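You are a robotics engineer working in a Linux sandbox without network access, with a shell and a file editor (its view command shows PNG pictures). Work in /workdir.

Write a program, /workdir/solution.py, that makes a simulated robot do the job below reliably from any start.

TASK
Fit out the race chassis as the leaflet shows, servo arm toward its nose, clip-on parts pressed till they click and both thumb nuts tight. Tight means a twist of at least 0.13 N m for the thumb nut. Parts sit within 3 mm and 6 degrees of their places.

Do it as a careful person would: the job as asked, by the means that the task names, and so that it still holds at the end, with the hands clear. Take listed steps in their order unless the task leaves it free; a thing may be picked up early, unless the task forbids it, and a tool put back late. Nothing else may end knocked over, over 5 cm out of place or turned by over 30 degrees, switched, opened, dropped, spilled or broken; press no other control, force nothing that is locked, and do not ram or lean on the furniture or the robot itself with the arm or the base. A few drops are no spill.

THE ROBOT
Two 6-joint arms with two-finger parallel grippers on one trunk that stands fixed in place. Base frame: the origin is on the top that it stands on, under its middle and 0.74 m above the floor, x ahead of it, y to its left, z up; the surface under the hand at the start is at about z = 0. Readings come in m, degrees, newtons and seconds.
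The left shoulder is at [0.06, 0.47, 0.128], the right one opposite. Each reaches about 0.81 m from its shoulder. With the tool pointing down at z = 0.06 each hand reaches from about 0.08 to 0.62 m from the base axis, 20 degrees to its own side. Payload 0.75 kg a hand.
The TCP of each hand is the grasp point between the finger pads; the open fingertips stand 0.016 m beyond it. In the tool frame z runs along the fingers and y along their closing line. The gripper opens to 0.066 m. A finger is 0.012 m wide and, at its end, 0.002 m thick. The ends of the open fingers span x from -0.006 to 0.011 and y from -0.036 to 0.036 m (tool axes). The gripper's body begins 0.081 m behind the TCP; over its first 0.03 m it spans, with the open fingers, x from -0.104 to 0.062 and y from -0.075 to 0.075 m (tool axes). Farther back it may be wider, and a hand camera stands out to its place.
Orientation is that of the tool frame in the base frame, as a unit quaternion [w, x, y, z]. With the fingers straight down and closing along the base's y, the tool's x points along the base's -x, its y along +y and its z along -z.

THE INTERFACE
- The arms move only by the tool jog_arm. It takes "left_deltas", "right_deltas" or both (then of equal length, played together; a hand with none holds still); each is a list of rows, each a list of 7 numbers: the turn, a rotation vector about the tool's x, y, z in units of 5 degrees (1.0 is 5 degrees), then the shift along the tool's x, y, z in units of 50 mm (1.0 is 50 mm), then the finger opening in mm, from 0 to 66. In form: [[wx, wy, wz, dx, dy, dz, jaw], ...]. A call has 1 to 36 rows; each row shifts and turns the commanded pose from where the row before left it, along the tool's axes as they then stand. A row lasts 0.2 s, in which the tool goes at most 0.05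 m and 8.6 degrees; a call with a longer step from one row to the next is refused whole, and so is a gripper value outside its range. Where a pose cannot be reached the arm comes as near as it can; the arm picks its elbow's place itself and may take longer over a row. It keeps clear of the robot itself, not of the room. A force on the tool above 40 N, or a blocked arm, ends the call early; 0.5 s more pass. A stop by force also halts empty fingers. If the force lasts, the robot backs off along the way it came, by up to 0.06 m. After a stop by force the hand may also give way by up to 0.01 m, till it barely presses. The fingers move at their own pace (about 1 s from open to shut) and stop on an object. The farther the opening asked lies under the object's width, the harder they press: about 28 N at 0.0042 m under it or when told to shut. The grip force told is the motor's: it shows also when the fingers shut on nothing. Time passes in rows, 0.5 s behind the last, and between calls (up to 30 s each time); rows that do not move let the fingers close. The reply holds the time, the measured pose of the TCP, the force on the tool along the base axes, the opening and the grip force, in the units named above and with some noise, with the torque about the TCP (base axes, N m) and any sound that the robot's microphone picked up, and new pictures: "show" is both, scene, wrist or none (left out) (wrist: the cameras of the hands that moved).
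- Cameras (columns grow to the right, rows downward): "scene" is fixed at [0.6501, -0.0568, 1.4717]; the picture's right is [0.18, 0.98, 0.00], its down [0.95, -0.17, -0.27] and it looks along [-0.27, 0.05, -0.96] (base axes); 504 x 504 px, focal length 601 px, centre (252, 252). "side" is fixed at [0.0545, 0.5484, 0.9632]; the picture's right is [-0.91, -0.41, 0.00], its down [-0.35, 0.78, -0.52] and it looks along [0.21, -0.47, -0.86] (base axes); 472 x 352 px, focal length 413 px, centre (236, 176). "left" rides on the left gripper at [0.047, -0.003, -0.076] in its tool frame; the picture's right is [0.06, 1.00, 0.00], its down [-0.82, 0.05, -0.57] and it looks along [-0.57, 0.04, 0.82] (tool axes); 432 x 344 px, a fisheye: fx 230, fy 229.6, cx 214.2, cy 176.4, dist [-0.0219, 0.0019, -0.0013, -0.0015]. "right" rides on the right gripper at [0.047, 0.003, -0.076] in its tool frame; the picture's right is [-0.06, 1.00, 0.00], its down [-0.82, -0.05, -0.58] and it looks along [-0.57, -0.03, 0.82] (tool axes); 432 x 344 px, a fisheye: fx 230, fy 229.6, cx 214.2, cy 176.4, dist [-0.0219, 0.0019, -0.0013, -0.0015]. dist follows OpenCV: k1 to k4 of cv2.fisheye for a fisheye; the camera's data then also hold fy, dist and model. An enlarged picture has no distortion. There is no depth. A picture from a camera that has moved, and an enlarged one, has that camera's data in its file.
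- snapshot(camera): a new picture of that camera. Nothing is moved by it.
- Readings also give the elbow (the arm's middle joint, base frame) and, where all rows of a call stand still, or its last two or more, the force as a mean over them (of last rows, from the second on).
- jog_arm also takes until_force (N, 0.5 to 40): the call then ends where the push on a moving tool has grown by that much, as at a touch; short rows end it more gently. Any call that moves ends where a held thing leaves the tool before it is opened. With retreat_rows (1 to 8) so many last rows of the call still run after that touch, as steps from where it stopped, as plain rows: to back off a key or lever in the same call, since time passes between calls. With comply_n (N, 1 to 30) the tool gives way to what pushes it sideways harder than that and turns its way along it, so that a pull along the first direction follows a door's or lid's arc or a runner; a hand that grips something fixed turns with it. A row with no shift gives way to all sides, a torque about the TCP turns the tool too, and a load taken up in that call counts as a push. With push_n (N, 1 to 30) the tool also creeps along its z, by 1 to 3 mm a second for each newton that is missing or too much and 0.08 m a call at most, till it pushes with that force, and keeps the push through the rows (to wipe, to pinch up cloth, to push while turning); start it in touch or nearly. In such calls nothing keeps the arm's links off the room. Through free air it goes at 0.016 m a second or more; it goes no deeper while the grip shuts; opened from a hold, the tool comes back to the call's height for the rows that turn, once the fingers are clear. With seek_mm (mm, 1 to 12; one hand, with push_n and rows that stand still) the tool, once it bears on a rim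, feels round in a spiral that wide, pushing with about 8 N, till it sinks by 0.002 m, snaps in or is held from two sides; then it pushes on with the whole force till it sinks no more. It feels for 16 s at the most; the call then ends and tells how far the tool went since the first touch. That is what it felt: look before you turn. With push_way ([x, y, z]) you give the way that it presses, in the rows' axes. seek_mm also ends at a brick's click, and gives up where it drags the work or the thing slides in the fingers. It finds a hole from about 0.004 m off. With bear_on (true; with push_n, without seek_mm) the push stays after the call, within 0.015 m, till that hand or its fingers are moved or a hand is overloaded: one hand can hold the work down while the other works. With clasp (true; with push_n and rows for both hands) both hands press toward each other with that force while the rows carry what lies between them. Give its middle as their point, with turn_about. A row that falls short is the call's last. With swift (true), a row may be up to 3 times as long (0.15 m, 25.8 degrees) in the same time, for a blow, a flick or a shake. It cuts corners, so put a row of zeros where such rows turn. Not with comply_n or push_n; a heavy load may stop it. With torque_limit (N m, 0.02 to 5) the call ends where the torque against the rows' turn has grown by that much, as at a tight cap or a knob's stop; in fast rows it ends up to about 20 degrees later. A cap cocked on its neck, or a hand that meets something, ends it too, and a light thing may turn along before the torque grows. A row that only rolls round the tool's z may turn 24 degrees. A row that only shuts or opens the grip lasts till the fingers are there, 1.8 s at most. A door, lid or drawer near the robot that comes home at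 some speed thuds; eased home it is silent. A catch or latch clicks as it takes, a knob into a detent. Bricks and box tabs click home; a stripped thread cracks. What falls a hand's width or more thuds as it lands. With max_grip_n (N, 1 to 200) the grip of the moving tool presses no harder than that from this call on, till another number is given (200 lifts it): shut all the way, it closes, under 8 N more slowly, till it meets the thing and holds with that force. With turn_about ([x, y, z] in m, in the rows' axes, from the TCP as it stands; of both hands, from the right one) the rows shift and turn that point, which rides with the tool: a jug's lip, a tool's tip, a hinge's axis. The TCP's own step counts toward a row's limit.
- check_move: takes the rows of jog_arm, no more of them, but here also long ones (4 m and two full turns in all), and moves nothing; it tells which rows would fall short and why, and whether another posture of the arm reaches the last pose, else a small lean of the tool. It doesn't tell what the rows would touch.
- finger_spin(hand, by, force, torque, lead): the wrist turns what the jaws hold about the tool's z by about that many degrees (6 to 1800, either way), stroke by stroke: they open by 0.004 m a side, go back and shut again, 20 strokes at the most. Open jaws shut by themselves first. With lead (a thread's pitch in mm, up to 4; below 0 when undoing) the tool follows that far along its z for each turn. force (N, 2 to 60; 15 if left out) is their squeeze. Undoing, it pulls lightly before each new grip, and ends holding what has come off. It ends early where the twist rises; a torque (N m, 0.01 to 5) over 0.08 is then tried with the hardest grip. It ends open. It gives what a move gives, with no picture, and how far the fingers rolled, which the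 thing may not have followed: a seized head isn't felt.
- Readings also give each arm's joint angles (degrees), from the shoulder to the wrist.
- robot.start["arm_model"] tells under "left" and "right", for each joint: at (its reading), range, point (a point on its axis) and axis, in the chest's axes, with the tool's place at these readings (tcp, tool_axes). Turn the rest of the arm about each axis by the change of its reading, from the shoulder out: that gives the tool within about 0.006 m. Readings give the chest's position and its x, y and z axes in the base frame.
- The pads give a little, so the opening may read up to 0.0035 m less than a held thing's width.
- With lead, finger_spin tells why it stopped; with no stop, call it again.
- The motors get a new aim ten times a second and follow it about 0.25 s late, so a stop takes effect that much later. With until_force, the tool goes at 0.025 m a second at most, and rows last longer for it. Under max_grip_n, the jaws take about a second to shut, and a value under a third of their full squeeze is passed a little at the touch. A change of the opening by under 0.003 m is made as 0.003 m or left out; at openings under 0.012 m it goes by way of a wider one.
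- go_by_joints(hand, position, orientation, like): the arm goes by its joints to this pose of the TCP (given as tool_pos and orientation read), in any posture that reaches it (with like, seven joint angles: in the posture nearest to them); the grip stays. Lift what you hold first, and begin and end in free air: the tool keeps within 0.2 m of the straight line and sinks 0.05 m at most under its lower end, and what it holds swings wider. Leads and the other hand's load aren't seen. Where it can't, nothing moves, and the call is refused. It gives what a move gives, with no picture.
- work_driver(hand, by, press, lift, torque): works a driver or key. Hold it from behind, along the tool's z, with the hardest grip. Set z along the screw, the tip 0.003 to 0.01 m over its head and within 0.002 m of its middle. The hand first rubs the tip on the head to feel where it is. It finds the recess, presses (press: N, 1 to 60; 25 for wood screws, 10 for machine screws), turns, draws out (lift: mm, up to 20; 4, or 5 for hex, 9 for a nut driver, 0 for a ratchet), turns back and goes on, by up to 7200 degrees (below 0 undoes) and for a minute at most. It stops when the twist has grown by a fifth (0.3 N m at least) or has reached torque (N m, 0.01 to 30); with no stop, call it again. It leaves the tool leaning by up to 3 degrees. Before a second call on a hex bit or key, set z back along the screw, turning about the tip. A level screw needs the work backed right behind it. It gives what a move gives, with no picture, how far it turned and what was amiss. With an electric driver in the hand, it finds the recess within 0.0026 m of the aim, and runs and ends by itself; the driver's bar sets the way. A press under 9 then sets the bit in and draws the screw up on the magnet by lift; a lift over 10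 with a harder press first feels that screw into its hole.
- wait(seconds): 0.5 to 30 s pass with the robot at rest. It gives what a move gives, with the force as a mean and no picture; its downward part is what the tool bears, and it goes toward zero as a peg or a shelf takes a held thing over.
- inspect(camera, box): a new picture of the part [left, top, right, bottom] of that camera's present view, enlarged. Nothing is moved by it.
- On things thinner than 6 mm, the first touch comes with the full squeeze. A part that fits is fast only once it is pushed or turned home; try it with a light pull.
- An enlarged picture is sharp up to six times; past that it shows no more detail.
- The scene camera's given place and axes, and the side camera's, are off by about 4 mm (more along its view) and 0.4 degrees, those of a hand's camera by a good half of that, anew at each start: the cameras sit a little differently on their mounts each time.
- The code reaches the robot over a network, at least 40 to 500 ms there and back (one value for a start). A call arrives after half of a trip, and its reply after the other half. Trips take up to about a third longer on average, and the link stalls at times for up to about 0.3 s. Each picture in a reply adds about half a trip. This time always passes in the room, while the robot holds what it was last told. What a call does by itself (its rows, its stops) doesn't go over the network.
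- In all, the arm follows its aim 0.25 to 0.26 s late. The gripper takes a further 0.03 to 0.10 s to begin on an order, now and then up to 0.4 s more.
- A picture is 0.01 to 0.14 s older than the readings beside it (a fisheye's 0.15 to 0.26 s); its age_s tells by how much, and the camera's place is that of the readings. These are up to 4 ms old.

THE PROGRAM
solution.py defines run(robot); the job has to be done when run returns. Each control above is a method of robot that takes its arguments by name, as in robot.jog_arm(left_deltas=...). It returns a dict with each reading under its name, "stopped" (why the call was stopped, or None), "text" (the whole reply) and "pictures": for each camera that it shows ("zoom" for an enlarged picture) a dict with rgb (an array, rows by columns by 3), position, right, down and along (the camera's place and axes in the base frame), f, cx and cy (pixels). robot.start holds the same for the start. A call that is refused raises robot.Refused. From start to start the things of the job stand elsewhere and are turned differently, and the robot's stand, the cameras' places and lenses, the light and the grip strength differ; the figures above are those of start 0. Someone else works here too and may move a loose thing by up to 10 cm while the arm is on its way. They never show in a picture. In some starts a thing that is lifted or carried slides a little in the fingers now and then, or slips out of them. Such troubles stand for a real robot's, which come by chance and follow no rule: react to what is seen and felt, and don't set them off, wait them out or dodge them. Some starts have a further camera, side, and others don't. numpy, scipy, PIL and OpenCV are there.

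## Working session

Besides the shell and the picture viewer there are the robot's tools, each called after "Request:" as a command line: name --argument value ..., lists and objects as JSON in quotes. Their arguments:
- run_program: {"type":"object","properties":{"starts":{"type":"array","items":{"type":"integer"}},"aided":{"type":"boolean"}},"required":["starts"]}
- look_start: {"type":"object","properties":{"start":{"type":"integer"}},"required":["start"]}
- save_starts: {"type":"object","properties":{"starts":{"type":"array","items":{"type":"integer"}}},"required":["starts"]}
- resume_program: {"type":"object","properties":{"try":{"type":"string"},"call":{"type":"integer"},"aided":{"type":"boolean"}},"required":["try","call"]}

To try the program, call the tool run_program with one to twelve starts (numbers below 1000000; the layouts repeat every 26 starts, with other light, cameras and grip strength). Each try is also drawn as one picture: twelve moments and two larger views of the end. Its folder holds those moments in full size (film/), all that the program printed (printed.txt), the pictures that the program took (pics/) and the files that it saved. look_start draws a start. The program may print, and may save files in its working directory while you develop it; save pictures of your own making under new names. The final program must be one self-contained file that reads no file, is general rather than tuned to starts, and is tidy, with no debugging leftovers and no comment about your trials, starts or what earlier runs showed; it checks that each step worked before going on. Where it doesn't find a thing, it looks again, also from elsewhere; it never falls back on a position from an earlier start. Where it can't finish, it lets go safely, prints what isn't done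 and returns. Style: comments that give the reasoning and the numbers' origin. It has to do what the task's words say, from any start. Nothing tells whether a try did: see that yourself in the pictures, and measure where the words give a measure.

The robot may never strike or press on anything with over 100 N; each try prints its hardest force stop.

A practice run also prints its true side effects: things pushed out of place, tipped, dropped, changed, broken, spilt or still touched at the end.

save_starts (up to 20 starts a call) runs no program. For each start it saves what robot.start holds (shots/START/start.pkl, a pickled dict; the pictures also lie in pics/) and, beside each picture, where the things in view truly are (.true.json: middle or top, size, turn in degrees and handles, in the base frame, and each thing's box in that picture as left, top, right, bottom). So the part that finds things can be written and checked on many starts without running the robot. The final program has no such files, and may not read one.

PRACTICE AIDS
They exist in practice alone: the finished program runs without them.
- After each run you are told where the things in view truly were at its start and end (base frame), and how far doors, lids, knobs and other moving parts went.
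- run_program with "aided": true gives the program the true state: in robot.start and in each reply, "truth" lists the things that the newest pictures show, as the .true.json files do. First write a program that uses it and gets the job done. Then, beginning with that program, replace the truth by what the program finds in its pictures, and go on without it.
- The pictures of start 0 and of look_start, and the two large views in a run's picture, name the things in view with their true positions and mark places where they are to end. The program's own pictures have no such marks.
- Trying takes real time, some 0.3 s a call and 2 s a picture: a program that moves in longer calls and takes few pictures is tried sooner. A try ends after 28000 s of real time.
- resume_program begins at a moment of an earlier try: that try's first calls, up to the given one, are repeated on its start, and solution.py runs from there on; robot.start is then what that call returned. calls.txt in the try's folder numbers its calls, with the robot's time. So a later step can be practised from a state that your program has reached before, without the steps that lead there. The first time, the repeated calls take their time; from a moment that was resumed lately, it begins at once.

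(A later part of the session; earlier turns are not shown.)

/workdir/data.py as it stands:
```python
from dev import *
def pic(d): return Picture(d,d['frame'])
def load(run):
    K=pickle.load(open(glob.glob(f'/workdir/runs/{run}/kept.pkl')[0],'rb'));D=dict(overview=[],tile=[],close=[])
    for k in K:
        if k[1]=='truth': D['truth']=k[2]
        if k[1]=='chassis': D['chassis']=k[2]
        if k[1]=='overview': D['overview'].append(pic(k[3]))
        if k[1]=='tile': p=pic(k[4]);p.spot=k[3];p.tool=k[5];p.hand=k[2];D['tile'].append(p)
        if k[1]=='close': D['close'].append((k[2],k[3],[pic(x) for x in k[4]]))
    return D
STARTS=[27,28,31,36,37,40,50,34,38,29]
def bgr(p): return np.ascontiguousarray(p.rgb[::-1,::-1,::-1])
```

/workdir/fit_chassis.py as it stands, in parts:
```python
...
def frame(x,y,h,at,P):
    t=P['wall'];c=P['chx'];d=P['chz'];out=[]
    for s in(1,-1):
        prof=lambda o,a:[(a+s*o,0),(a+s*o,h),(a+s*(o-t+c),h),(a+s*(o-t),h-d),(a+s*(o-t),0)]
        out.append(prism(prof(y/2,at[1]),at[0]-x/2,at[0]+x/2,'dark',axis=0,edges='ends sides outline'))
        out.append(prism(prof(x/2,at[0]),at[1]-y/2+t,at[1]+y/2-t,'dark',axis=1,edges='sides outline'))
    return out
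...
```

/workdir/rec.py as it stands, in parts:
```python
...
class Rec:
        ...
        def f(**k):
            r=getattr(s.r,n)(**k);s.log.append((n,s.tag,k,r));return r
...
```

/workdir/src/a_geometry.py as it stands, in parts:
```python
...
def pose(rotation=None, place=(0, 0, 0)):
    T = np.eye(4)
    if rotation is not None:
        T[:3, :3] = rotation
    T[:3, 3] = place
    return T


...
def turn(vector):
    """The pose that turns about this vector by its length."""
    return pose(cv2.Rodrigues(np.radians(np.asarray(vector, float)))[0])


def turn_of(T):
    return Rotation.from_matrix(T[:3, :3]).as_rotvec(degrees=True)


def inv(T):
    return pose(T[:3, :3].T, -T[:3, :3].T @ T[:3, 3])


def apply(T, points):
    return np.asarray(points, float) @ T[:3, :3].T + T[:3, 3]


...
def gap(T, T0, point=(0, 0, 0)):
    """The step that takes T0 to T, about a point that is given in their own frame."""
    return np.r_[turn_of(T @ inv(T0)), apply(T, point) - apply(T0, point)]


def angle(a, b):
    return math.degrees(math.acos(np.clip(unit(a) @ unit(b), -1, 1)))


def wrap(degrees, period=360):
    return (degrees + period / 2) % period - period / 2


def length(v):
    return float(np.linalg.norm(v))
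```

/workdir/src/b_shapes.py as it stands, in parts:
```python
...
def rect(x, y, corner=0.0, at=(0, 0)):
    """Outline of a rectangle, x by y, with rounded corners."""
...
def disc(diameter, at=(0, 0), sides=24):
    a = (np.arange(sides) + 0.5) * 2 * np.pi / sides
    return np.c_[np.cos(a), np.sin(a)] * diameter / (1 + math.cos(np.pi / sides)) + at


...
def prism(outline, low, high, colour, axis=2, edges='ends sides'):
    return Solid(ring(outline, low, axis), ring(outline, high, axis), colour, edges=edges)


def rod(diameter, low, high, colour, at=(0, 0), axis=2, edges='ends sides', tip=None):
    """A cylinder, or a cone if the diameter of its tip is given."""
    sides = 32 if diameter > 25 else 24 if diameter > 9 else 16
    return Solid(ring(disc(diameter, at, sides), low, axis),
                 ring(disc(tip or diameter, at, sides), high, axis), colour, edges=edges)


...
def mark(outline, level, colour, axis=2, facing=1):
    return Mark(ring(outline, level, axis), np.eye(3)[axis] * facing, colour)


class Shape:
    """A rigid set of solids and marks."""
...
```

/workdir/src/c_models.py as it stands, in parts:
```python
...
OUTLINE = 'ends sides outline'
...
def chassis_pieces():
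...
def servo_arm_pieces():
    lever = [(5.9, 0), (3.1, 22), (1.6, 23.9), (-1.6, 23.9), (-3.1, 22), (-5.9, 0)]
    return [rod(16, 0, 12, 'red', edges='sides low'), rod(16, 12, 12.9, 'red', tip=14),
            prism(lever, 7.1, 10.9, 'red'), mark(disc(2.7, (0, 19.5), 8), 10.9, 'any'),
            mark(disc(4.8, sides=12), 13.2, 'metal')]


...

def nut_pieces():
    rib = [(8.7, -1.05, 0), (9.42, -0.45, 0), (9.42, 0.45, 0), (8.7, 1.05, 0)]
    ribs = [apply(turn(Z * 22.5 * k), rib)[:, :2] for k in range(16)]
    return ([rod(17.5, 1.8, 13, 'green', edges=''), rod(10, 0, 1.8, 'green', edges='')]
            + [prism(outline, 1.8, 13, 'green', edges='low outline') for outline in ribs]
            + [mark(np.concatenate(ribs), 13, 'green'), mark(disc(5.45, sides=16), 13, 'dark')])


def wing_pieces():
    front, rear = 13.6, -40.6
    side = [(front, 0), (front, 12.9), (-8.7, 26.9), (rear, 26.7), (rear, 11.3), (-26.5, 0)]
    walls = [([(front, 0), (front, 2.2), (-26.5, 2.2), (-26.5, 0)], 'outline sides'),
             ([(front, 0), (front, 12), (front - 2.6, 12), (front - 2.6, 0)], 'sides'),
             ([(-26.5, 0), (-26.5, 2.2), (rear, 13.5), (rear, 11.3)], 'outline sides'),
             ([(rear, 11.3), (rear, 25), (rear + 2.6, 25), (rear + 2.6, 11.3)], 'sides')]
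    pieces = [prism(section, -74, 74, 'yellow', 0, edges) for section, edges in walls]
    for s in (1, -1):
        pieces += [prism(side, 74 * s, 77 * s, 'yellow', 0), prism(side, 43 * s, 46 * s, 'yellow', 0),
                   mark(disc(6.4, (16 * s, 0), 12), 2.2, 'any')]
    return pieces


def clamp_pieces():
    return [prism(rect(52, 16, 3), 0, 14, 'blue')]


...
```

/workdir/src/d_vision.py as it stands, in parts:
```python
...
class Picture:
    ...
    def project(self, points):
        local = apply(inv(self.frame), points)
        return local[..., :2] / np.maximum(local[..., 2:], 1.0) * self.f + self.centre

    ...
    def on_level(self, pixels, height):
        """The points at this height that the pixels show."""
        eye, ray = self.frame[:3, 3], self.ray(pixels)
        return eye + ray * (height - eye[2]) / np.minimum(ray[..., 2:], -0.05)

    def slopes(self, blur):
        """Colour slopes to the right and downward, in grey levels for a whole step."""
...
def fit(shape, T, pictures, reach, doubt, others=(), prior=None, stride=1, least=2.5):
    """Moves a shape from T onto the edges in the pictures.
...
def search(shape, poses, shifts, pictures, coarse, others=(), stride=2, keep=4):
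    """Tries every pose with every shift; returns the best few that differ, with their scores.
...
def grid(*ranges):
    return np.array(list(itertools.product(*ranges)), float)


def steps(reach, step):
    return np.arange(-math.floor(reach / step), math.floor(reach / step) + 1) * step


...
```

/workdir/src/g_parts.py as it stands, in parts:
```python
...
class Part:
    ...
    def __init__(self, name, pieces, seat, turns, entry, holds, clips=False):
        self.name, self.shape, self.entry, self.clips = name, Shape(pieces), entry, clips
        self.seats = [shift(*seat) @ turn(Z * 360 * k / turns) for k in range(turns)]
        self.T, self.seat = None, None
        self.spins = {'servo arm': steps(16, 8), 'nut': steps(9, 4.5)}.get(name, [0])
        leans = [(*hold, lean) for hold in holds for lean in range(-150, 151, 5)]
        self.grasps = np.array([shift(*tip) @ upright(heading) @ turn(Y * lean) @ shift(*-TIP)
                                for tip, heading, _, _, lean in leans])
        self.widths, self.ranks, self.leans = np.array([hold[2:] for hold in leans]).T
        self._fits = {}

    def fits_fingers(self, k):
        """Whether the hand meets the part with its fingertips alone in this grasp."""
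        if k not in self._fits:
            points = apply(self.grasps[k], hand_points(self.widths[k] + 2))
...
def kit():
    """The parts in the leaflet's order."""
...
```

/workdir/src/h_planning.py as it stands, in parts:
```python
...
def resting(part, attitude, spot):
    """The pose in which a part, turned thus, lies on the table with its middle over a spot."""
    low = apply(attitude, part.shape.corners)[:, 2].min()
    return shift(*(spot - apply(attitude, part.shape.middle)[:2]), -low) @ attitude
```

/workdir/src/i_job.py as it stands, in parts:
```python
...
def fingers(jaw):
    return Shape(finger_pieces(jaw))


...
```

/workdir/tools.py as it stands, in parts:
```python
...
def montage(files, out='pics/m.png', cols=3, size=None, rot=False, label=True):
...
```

```bash
cd /workdir; export OMP_NUM_THREADS=1 OPENBLAS_NUM_THREADS=1; cat > src/e_spotting.py <<'E'
# ----------------------------------------------------------------------------
# Spotting parts by their colours
# ----------------------------------------------------------------------------

# Middle hue, its range either way, and least saturation; the boards' wood has hue 30 to 45.
HUES = {'red': (0, 13, 0.5), 'yellow': (55, 10, 0.6), 'green': (140, 35, 0.3),
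        'blue': (222, 20, 0.4), 'purple': (278, 28, 0.3)}


def colour_masks(picture, grain):
    """Where the picture (grain mm a pixel) shows each of the kit's colours."""
    def disk(mm):
        return cv2.getStructuringElement(cv2.MORPH_ELLIPSE, (2 * round(mm / grain / 2) + 1,) * 2)

    smooth = cv2.GaussianBlur(picture.rgb.astype(np.float32), (0, 0), 0.8)
    hue, saturation, value = cv2.split(cv2.cvtColor(smooth, cv2.COLOR_RGB2HSV))
    # Grain gives very dark pixels any hue, so a colour also needs 14 grey levels of chroma.
    masks = {name: (np.abs(wrap(hue - middle)) < reach) & (saturation > least) & (saturation * value > 14)
             for name, (middle, reach, least) in HUES.items()}
    # Dark: under 55% of what is bright nearby. Closing joins the controller's stripes.
    around = cv2.morphologyEx(value, cv2.MORPH_CLOSE, np.ones((round(75 / grain),) * 2))
    masks['dark'] = (value < 0.55 * around) & ~np.any(list(masks.values()), 0) & (saturation * value < 45)
    return {name: cv2.morphologyEx(cv2.morphologyEx(np.uint8(mask), cv2.MORPH_CLOSE, disk(4)),
                                   cv2.MORPH_OPEN, disk(7 if name in ('dark', 'yellow') else 4))
            for name, mask in masks.items()}


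class Spot:
    """A patch of one colour: its middle, and the area (mm2) within its outline."""

    def __init__(self, colour, place, area, whole, picture):
        self.colour, self.place, self.area, self.whole, self.picture = colour, place, area, whole, picture


def spots_in(picture, hidden, height):
    """The coloured patches in a picture; hidden marks the pixels that don't count."""
    grain = length(picture.on_level(np.divide(picture.size, 2), height) - picture.frame[:3, 3]) / picture.f
    clear = cv2.erode(np.uint8(~hidden), np.ones((5, 5)), borderValue=0)
    spots = []
    for colour, mask in colour_masks(picture, grain).items():
        for outline in cv2.findContours(mask * ~hidden, cv2.RETR_EXTERNAL, cv2.CHAIN_APPROX_NONE)[0]:
            x, y = outline[:, 0].T
            hull = picture.on_level(cv2.convexHull(outline)[:, 0], height)
            moments = cv2.moments(hull[:, :2].astype(np.float32))
            if moments['m00'] > 60:
                place = np.array([moments['m10'], moments['m01'], height * moments['m00']]) / moments['m00']
                spots.append(Spot(colour, place, moments['m00'], clear[y, x].all(), picture))
    return spots


def silhouette(picture, things, grow=0):
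    """The pixels that these things cover; each is a shape with its pose."""
    mask = np.zeros(picture.size[::-1], np.uint8)
    for shape, T in things:
        for solid in shape.solids:
            corners = apply(T, solid.corners + solid.rounding * np.sign(solid.corners - solid.corners.mean(0)))
            if apply(inv(picture.frame), corners)[:, 2].min() > 10:
                cv2.fillConvexPoly(mask, cv2.convexHull(picture.project(corners).round().astype(np.int32)), 1)
    return cv2.dilate(mask, np.ones((2 * grow + 1,) * 2)) > 0
E
git mv 2>/dev/null; cd src; mv i_job.py j_job.py; mv h_planning.py i_planning.py; mv g_parts.py h_parts.py; mv f_calibration.py g_calibration.py; mv e_arm.py f_arm.py; cd ..
cat > t18.py <<'E'
from data import *
S=Shape(chassis_pieces(),3)
COL={'speed controller':'dark','radio receiver':'green','steering servo':'purple','cooling fan':'dark','receiver cover':'blue','servo arm':'red','brushless motor':'dark','heat sink':'purple','race battery':'red','battery brace':'dark','thumb nut':'green','buggy wing':'yellow','wing clamp':'blue'}
BGR=dict(red=(0,0,255),yellow=(0,160,160),green=(0,255,0),blue=(255,0,0),purple=(255,0,255),dark=(255,255,0))
ims=[];areas={}
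for s in STARTS:
    D=load(f'026_start{s}');spots=[];t0=time.time()
    for p in D['tile']:
        hid=silhouette(p,[(S,D['chassis']),(fingers(66),p.tool)],4)
        sp=spots_in(p,hid,15);spots+=sp
        im=p.rgb[...,::-1].copy();im[hid]//=2
        for x in sp: cv2.circle(im,tuple(int(v) for v in p.project(x.place)),int(math.sqrt(x.area/3.14)/0.62),BGR[x.colour],2 if x.whole else 1)
        if s in map(int,sys.argv[1:]): ims.append(np.ascontiguousarray(im[::-1,::-1]))
    used=set();o=[]
    for name,t,_ in D['close']:
        c=np.array(t['centre'])*1e3;m=[x for x in spots if x.colour==COL[t['name']] and length((x.place-c)[:2])<(70 if name in('wing','brace','battery') else 28)]
        used|=set(map(id,m));w=[x for x in m if x.whole]
        areas.setdefault(name,[]).append([(round(x.area),round(length((x.place-c)[:2]))) for x in w] or [('p',round(x.area),round(length((x.place-c)[:2]))) for x in m])
    print(s,round(time.time()-t0,1),'spurious',[(x.colour[:3],round(x.area)) for x in spots if id(x) not in used and x.whole],sum(id(x) not in used and not x.whole for x in spots))
for k,v in areas.items(): print(k,[a[0] if a else None for a in v])
if ims: montage(ims,cols=4,size=380)
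E
python t18.py 34
```

```text
27 0.3 spurious [('dar', 212), ('dar', 257), ('dar', 171), ('yel', 141), ('yel', 112), ('yel', 187), ('dar', 1419), ('dar', 253), ('dar', 163), ('dar', 1400), ('dar', 139), ('dar', 74), ('gre', 75), ('dar', 443), ('dar', 102)] 25
28 0.3 spurious [('dar', 557), ('dar', 195), ('dar', 71), ('yel', 108), ('yel', 94), ('dar', 106), ('dar', 573), ('dar', 650), ('dar', 331), ('dar', 732), ('dar', 533), ('dar', 146), ('dar', 82), ('dar', 260), ('dar', 532), ('dar', 596)] 23
31 0.3 spurious [('dar', 838), ('dar', 412), ('yel', 115), ('yel', 89), ('dar', 101), ('dar', 609), ('dar', 388), ('dar', 102), ('dar', 575), ('dar', 593), ('dar', 519), ('dar', 172), ('yel', 118), ('dar', 111), ('gre', 116), ('gre', 3261), ('gre', 276), ('dar', 554), ('dar', 512), ('dar', 82)] 24
36 0.3 spurious [('dar', 243), ('dar', 201), ('dar', 493), ('dar', 290), ('dar', 517), ('dar', 162), ('yel', 168), ('dar', 178), ('dar', 1103), ('dar', 123), ('dar', 996), ('gre', 595), ('gre', 178), ('gre', 282), ('red', 214), ('gre', 115), ('dar', 232), ('dar', 665), ('dar', 751), ('dar', 1591)] 24
37 0.3 spurious [('dar', 872), ('dar', 218), ('dar', 261), ('yel', 107), ('dar', 123), ('dar', 1733), ('dar', 534), ('dar', 80), ('dar', 208), ('dar', 101), ('dar', 258), ('dar', 235), ('dar', 872), ('yel', 123), ('dar', 188), ('dar', 372), ('dar', 343), ('gre', 98), ('dar', 97), ('gre', 72), ('gre', 722), ('gre', 1502), ('dar', 146), ('dar', 557), ('dar', 671)] 27
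40 0.3 spurious [('yel', 690), ('dar', 215), ('dar', 272), ('yel', 316), ('dar', 591), ('dar', 173), ('dar', 248), ('dar', 417), ('dar', 217), ('dar', 795), ('gre', 133), ('dar', 275), ('dar', 568), ('gre', 74), ('gre', 3383), ('gre', 124), ('dar', 594), ('dar', 1141)] 34
50 0.3 spurious [('dar', 276), ('dar', 225), ('dar', 436), ('dar', 475), ('dar', 482), ('dar', 320), ('dar', 549), ('dar', 708), ('dar', 196), ('dar', 260), ('dar', 1099), ('dar', 3489), ('dar', 162), ('dar', 63), ('dar', 156), ('gre', 193), ('gre', 179), ('dar', 117), ('pur', 395), ('dar', 126), ('dar', 377), ('dar', 80), ('dar', 637), ('dar', 636)] 27
34 0.3 spurious [('red', 69), ('dar', 84), ('dar', 377), ('dar', 194), ('dar', 259), ('dar', 183), ('dar', 125), ('dar', 93), ('dar', 653), ('dar', 545), ('dar', 212), ('yel', 146), ('dar', 114), ('dar', 130), ('gre', 189), ('gre', 597), ('gre', 110), ('gre', 458), ('dar', 155), ('gre', 251), ('gre', 96), ('dar', 507), ('dar', 585)] 23
38 0.3 spurious [('dar', 826), ('dar', 229), ('yel', 164), ('yel', 133), ('dar', 122), ('yel', 1625), ('dar', 576), ('dar', 192), ('dar', 532), ('yel', 139), ('dar', 144), ('dar', 328), ('dar', 130), ('dar', 386), ('dar', 62), ('gre', 470), ('gre', 88), ('gre', 64), ('dar', 250), ('dar', 525), ('dar', 502), ('dar', 584)] 33
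29 0.3 spurious [('dar', 208), ('dar', 267), ('yel', 120), ('yel', 90), ('yel', 342), ('dar', 199), ('dar', 116), ('dar', 95), ('dar', 565), ('dar', 61), ('dar', 240), ('dar', 229), ('dar', 892), ('dar', 68), ('dar', 144), ('gre', 152), ('gre', 65), ('gre', 3655), ('dar', 486), ('dar', 590)] 33
motor [(1505, 13), (1482, 8), (1541, 3), (1451, 6), (1687, 2), (1608, 4), (61, 28), ('p', 452, 17), (1664, 1), (1795, 4)]
heat sink [(1535, 10), (1507, 2), (1422, 3), (1750, 6), (1578, 1), (1484, 7), (1718, 4), (1475, 2), (1370, 4), (1450, 9)]
battery [(202, 50), (184, 46), (830, 34), (314, 46), (4401, 7), (4620, 8), (4966, 5), (3172, 20), (5155, 6), (430, 44)]
brace [(2494, 6), (88, 46), (2792, 3), (3012, 8), (3488, 8), (3566, 13), (2770, 8), (2385, 8), (3464, 17), (3691, 14)]
wing [(9448, 2), (6859, 21), (769, 63), (6800, 21), (8660, 9), (4461, 8), (817, 67), (9813, 5), (8916, 12), (1316, 65)]
speed controller [('p', 91, 27), (761, 3), (373, 14), (113, 12), (1081, 3), (251, 22), None, (283, 23), (606, 8), (729, 10)]
receiver [(577, 8), (925, 6), (850, 2), (835, 4), (842, 12), (828, 6), (816, 6), (791, 9), (785, 8), (799, 6)]
servo [None, (313, 13), (353, 3), (333, 3), (314, 19), (441, 12), (414, 20), (344, 5), (158, 10), ('p', 162, 6)]
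fan [(903, 3), (986, 9), (971, 2), (994, 4), (1056, 14), (2542, 18), (1194, 7), (909, 11), (920, 9), (941, 6)]
cover [(2075, 3), (2288, 5), (2054, 2), (2148, 6), (2208, 11), (2142, 6), (2034, 7), (1899, 9), (2047, 9), (2237, 8)]
servo arm [(349, 5), (423, 8), (345, 3), (387, 5), (355, 10), (378, 6), (403, 6), (380, 9), (387, 10), (388, 6)]
nut [(304, 3), (294, 2), (315, 7), (274, 6), (313, 2), (251, 1), (347, 5), (310, 6), (363, 15), (273, 12), (333, 8), (265, 7), (249, 6), (288, 7), (339, 12), (262, 10), (247, 8), (319, 11), (349, 6), (333, 6)]
clamp [(869, 2), (979, 6), (293, 20), (854, 6), (1060, 15), (805, 8), (833, 7), (920, 8), (851, 8), (980, 8)]
```

View /workdir/pics/m.png

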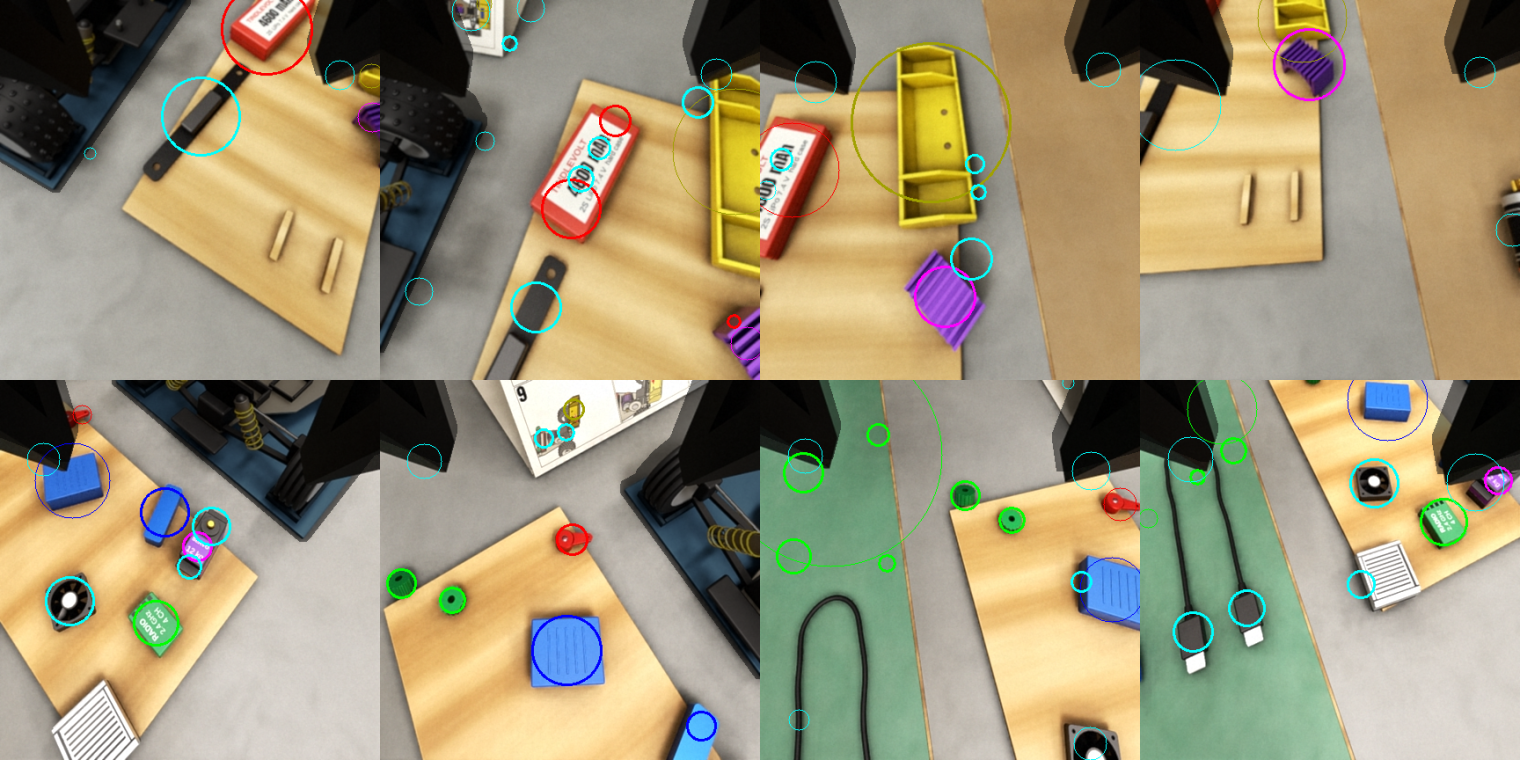

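```bash
cd /workdir; export OMP_NUM_THREADS=1 OPENBLAS_NUM_THREADS=1; python - <<'E'
p='src/e_spotting.py';s=open(p).read()
a=s.index("    # Dark: under");b=s.index("class Spot")
s=s[:a]+'''    masks = {name: cv2.morphologyEx(np.uint8(mask), cv2.MORPH_CLOSE, disk(4)) for name, mask in masks.items()}
    # What is grey or black stands out by its edges from the ground, which is smooth and wide.
    rough = np.hypot(*picture.slopes(1.2)).max(2) > 16 + 0.06 * value
    rough = cv2.morphologyEx(np.uint8(rough), cv2.MORPH_CLOSE, disk(3))
    count, labels, stats, _ = cv2.connectedComponentsWithStats(1 - rough, connectivity=4)
    bright = np.bincount(labels.ravel(), value.ravel(), count) / np.maximum(stats[:, 4], 1) > 0.5 * np.median(value)
    ground = (stats[:, 4] * grain ** 2 > 500) & bright & (np.arange(count) > 0)
    coloured = cv2.dilate(sum(masks[name] for name in ('red', 'yellow', 'green', 'blue')), disk(4))
    masks['grey'] = np.uint8(~ground[labels] & (coloured == 0))
    return {name: cv2.morphologyEx(mask, cv2.MORPH_OPEN, disk({'grey': 13, 'yellow': 7}.get(name, 2.5)))
            for name, mask in masks.items()}


'''+s[b:]
s=s.replace("'green': (140, 35, 0.3)","'green': (140, 35, 0.36)")
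open(p,'w').write(s)
s=open('t18.py').read().replace("'dark'","'grey'").replace("dark=","grey=").replace("'steering servo':'purple'","'steering servo':'grey'")
s=s.replace("[(round(x.area),round(length((x.place-c)[:2]))) for x in w] or","sorted([(round(x.area),round(length((x.place-c)[:2]))) for x in w],key=lambda a:a[1]) or").replace("[(x.colour[:3],round(x.area)) for x in spots if id(x) not in used and x.whole]","[x.colour[:3]+str(round(x.area)) for x in spots if id(x) not in used and x.whole and x.area>200]")
s=s.replace("for k,v in areas.items(): print(","for k,v in areas.items():\n  if k not in('nut','servo arm','cover','heat sink'): print(")
open('t18.py','w').write(s)
E
python t18.py 50 | tr -d "'"
```

```text
27 0.5 spurious [gre2548, gre2337, gre395, gre856, gre1705, gre227, gre846, gre919] 25
28 0.5 spurious [gre2840, gre754, gre515, gre364, gre221, pur320, gre900, gre935] 24
31 0.4 spurious [gre244, gre376, gre342, gre426, gre2276, gre548, gre397, gre477, gre238, pur381, gre1961, gre256, gre924, gre854] 30
36 0.4 spurious [gre2313, gre2205, pur337, gre204, red218, gre905, gre718] 28
37 0.4 spurious [gre1859, gre2854, gre780, gre214, gre1652, pur321, gre3451, gre826, gre916] 22
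40 0.4 spurious [yel690, gre2316, yel316, gre471, gre456, gre331, gre308, gre1630, gre2296, gre326, gre359, pur444, gre1950, pur424, gre911, gre989] 30
50 0.5 spurious [gre408, gre2172, gre2361, gre1300, gre207, pur415, gre3493, gre499, gre261, gre233, pur399, gre970, gre413, gre786, gre853] 21
34 0.5 spurious [gre476, gre487, gre2847, gre626, gre613, gre3131, gre273, gre398, pur350, gre1899, gre332, pur278, gre914, gre906] 22
38 0.5 spurious [gre238, gre472, gre1882, gre2108, yel1625, gre2679, gre411, gre506, gre3156, gre211, pur377, pur239, gre841, gre882] 22
29 0.5 spurious [gre2787, gre497, yel342, gre289, gre1847, gre2828, gre2764, gre394, gre319, gre378, gre552, gre936, gre817] 25
motor [(2809, 11), (3537, 9), (3221, 5), (3200, 7), (3566, 3), (2625, 3), (2537, 4), (p, 852, 17), (2436, 2), (3970, 12)]
battery [(3444, 9), (2997, 14), (1756, 19), (3231, 14), (4416, 7), (5208, 7), (4993, 5), (4936, 4), (5233, 5), (4950, 3)]
brace [(3529, 3), (1337, 44), (3593, 3), (3836, 8), (4077, 10), (4197, 10), (4570, 13), (3826, 6), (4338, 16), (4150, 11)]
wing [(9448, 2), (6859, 21), (99, 62), (6800, 21), (8660, 9), (4461, 8), (5455, 9), (9813, 5), (8916, 12), (8119, 7)]
speed controller [(2371, 3), (2249, 3), (2527, 1), (2763, 4), (2153, 8), (2363, 6), (1831, 6), (2482, 10), (2381, 6), (2256, 9)]
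receiver [(784, 1), (913, 6), (816, 1), (792, 4), (844, 11), (826, 6), (819, 6), (820, 9), (790, 8), (799, 6)]
servo [(1837, 3), (1577, 21), (1811, 6), (1706, 8), (p, 2110, 7), (1751, 1), (436, 14), (1679, 6), (1762, 4), (2053, 9)]
fan [(1231, 2), (1334, 4), (1521, 1), (1637, 3), (1351, 11), (1178, 3), (1521, 5), (1251, 11), (1336, 6), (1544, 4)]
clamp [(872, 2), (922, 4), (828, 1), (854, 6), (1068, 14), (809, 8), (833, 7), (920, 8), (852, 8), (983, 8)]
```

View /workdir/pics/m.png

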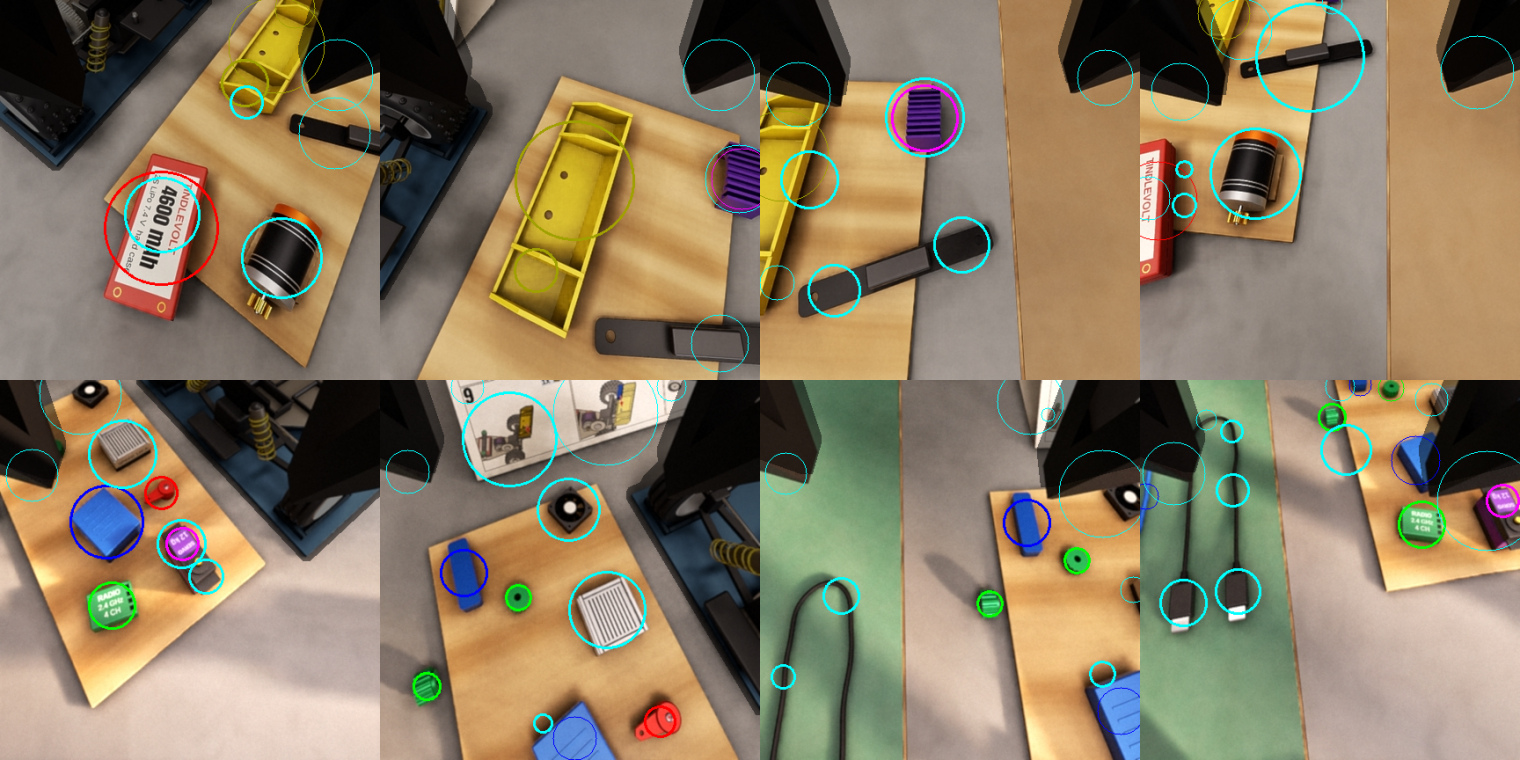

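```bash
cd /workdir; export OMP_NUM_THREADS=1 OPENBLAS_NUM_THREADS=1; python - <<'E'
from data import *
ims=[]
for s in STARTS:
    D=load(f'026_start{s}')
    print(s,[(n,t['tilt']) for n,t,_ in D['close'] if t['tilt']>4])
    for n,t,P in D['close']:
        if t['tilt']>60 and n!='motor':
            for p in P:
                im=bgr(p);c=90 if n!='clamp' and n!='heat sink' else 50;im=im[c:-c,c:-c].copy();cv2.putText(im,f'{s} {t["tilt"]}',(3,16),0,0.55,(0,0,255),2);ims.append(im)
montage(ims,cols=6,size=260)
E
```

```text
27 [('cover', 11), ('nut', 90), ('clamp', 11)]
28 [('heat sink', 8), ('receiver', 17), ('cover', 9), ('servo arm', 90)]
31 [('battery', 6), ('brace', 5), ('wing', 5), ('servo arm', 90), ('nut', 90)]
36 [('heat sink', 90), ('nut', 43)]
37 [('brace', 8), ('cover', 12), ('clamp', 90)]
40 [('fan', 13), ('nut', 20), ('clamp', 90)]
50 [('nut', 90)]
34 [('motor', 153), ('nut', 30)]
38 [('brace', 23), ('nut', 17)]
29 [('motor', 14), ('heat sink', 8), ('cover', 9), ('nut', 39), ('nut', 16)]
```

View /workdir/pics/m.png

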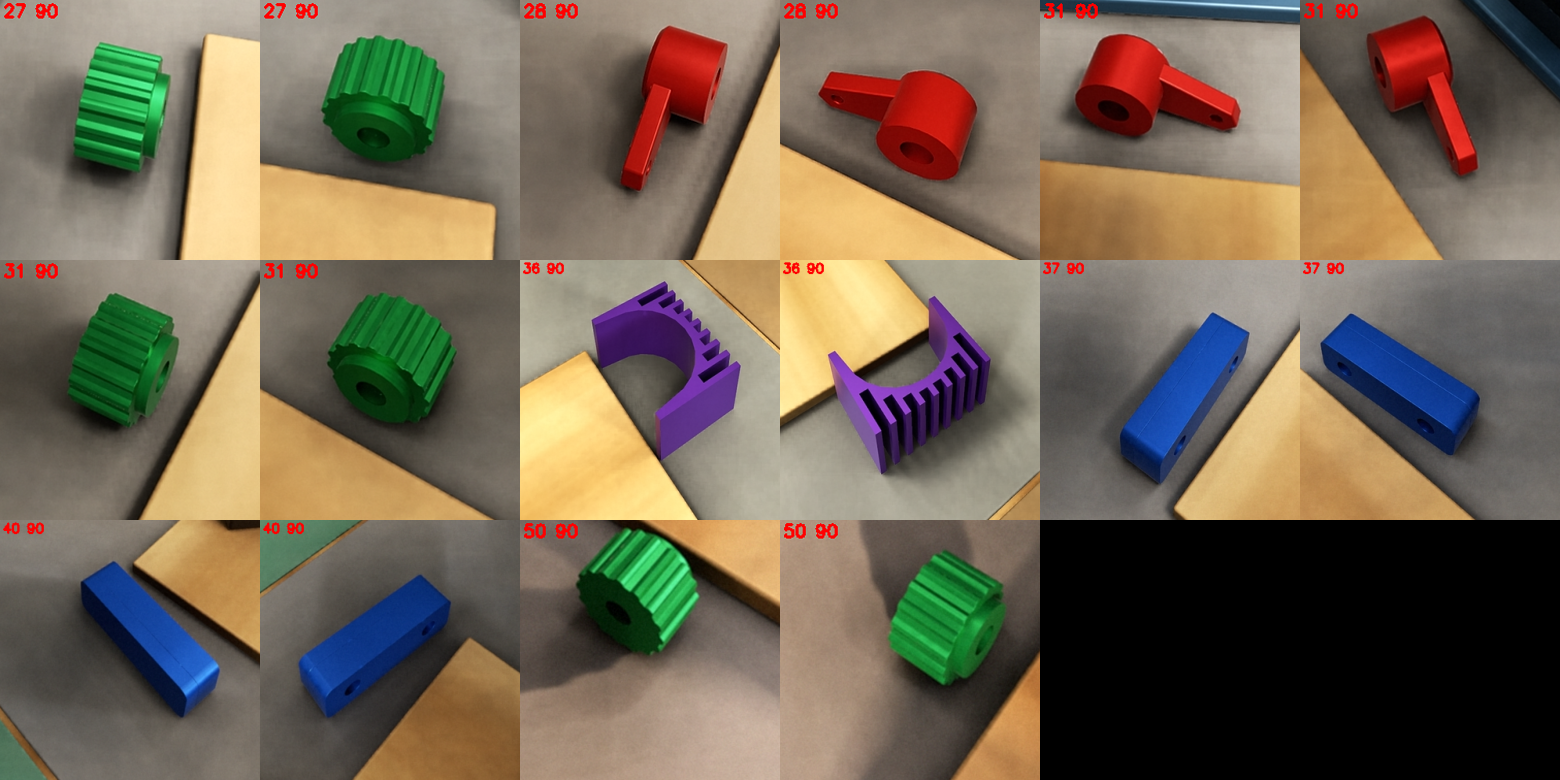

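```bash
cd /workdir; export OMP_NUM_THREADS=1 OPENBLAS_NUM_THREADS=1; python - <<'E'
p='src/c_models.py';s=open(p).read()
a=s.index('def nut_pieces');b=s.index('def wing_pieces')
s=s[:a]+'''def nut_pieces():
    rib = [(8.7, -1.05, 0), (9.42, -0.45, 0), (9.42, 0.45, 0), (8.7, 1.05, 0)]
    ribs = [apply(turn(Z * 22.5 * k), rib)[:, :2] for k in range(16)]
    rim, hole = np.concatenate(ribs), disc(5.45, sides=16)
    return ([rod(17.5, 1.9, 13, 'green', edges=''), rod(14, 0, 1.9, 'green', edges='low sides')]
            + [prism(outline, 1.9, 13, 'green', edges='') for outline in ribs]
            + [prism(rim, 1.9, 13, 'green', edges='low outline'), mark(rim, 13, 'green'),
               mark(hole, 13, 'dark'), mark(hole, 0, 'dark', facing=-1)])


'''+s[b:]
s=s.replace('''            + [prism(outline, 1.9, 13, 'green', edges='') for outline in ribs]
            + [prism(rim, 1.9, 13, 'green', edges='low outline'), mark(rim, 13, 'green'),
''','''            + [prism(outline, 1.9, 13, 'green', edges='low outline') for outline in ribs]
            + [rod(18.7, 1.9, 13, 'green', edges='sides'), mark(rim, 13, 'green'),
''').replace('''            + [rod(18.7, 1.9, 13, 'green', edges='sides'), mark(rim, 13, 'green'),
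''','''            + [mark(rim, 13, 'green'), mark(rim, 1.9, 'any', facing=-1),
''').replace("prism(outline, 1.9, 13, 'green', edges='low outline')","prism(outline, 1.9, 13, 'green', edges=OUTLINE)")
s=s.replace("mark(disc(4.8, sides=12), 13.2, 'metal')]","mark(disc(4.8, sides=12), 13.2, 'metal'), mark(disc(6.4, sides=16), 0, 'dark', facing=-1)]")
s=s.replace("    return [prism(rect(52, 16, 3), 0, 14, 'blue')]","    holes = [mark(disc(5.6, (16 * s, 0), 16), 0, 'dark', facing=-1) for s in (1, -1)]\n    return [prism(rect(52, 16, 3), 0, 14, 'blue')] + holes")
open(p,'w').write(s)
p='src/e_spotting.py';s=open(p).read()
s=s.replace('''            if apply(inv(picture.frame), corners)[:, 2].min() > 10:
                cv2.fillConvexPoly(mask, cv2.convexHull(picture.project(corners).round().astype(np.int32)), 1)
''','''            if apply(inv(picture.frame), corners)[:, 2].max() > 10:
                cv2.fillConvexPoly(mask, cv2.convexHull(picture.project(corners).round().astype(np.int32)), 1)
''')
s+='''

def tipped(degrees, ways):
    return [turn(apply(turn(Z * way), X) * degrees) for way in np.arange(ways) * 360 / ways]


def lying(part, attitudes, point, step):
    """The poses in which a part, in any of these attitudes and headings, lies under a point."""
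    poses = []
    for attitude in attitudes:
        # Upright or overturned, a part repeats itself within a turn.
        span = 360 / part.repeats if abs(attitude[2, 2]) > 0.999 else 360
        count = math.ceil(math.radians(span) * part.shape.radius / step)
        poses += [resting(part, turn(Z * span * k / count) @ attitude, point[:2]) for k in range(count)]
    return poses


def recognise(part, pictures, point, others, levels=(0, 3, 6)):
    """The fits of a part to close pictures of a point, best first."""
    shape, fits = part.shape, []
    coarse = 0.55 + shape.radius / 70
    reach = 9 + shape.radius / 4
    shifts = grid(steps(reach, 1.6 * coarse), steps(reach, 1.6 * coarse), levels)
    for attitudes, step in part.attitudes:
        poses = lying(part, attitudes, point, step * coarse)
        for _, T in search(shape, poses, shifts, pictures, coarse, others, keep=4):
            fits.append(fit(shape, T, pictures, 18, (10, 10, 10, 5, 5, 5), others))
    return sorted(fits, key=lambda f: -f.support)
'''
open(p,'w').write(s)
p='src/h_parts.py';s=open(p).read()
s=s.replace("        self.T, self.seat = None, None\n","""        self.T, self.seat = None, None
        self.repeats = {'nut': 16, 'wing': 1, 'speed controller': 2}.get(name, turns)
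        ways = max(1, 8 // self.repeats)
        def lean(degrees, ways):
            return tipped(degrees, ways * self.repeats)[:ways]
        self.attitudes = [([pose()], 2.5)]
        if name != 'motor':
            self.attitudes += [(lean(20, ways), 4), (lean(90, max(1, 4 // self.repeats)) + [turn(X * 180)], 4)]
        if name == 'nut':
            self.attitudes += [(lean(42, 1), 3)]
""")
open(p,'w').write(s)
E
cat > t19.py <<'E'
from data import *
from multiprocessing import Pool
K={p.name:p for p in kit()}
def one(s):
    D=load(f'026_start{s}');out=[];rng=np.random.default_rng(s)
    for n,t,P in D['close']:
        if len(sys.argv)>1 and n not in sys.argv[1:]: continue
        part=K[n];t0=time.time();c=np.array(t['centre'])*1e3
        F=recognise(part,P,c+rng.uniform(-6,6,3),[]);b=F[0]
        def same(f): return min(length(turn_of(f.T@turn(Z*360*k/part.repeats)@inv(b.T))) for k in range(part.repeats))<25 and length(gap(f.T,b.T,part.shape.middle)[3:])<5
        second=next((f for f in F if not same(f)),None)
        yaw=wrap(math.degrees(math.atan2(b.T[1,0],b.T[0,0]))-t['yaw']-90,360/part.repeats)
        out.append((n,s,b.support,second.support if second else 0,apply(b.T,part.shape.middle)-c,angle(b.T[:3,2],Z),t['tilt'],yaw,time.time()-t0,b.T))
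    return out
if __name__=='__main__':
    R=sum(Pool(2).map(one,STARTS),[]);pickle.dump(R,open('/tmp/t19.pkl','wb'))
    for n in K:
        r=[x for x in R if x[0]==n]
        if not r: continue
        print(n,'t %.1f'%np.mean([x[8] for x in r]),' '.join('%.2f/%.2f'%x[2:4] for x in r),'mean',np.mean([x[4] for x in r],0))
        for x in r:
            if np.abs(x[4]).max()>4.5 or abs(x[5]-x[6])>5 or (x[6]<20 and abs(x[7])>5 and n!='nut'): print('    BAD',x[1],'%.2f'%x[2],x[4],'tilt %.0f/%d yaw %.0f'%x[5:8])
E
time python t19.py
```

```text
Still running in the background as job /tmp/bash_jobs.1000/23655d9d1591 (pid 4274).
```

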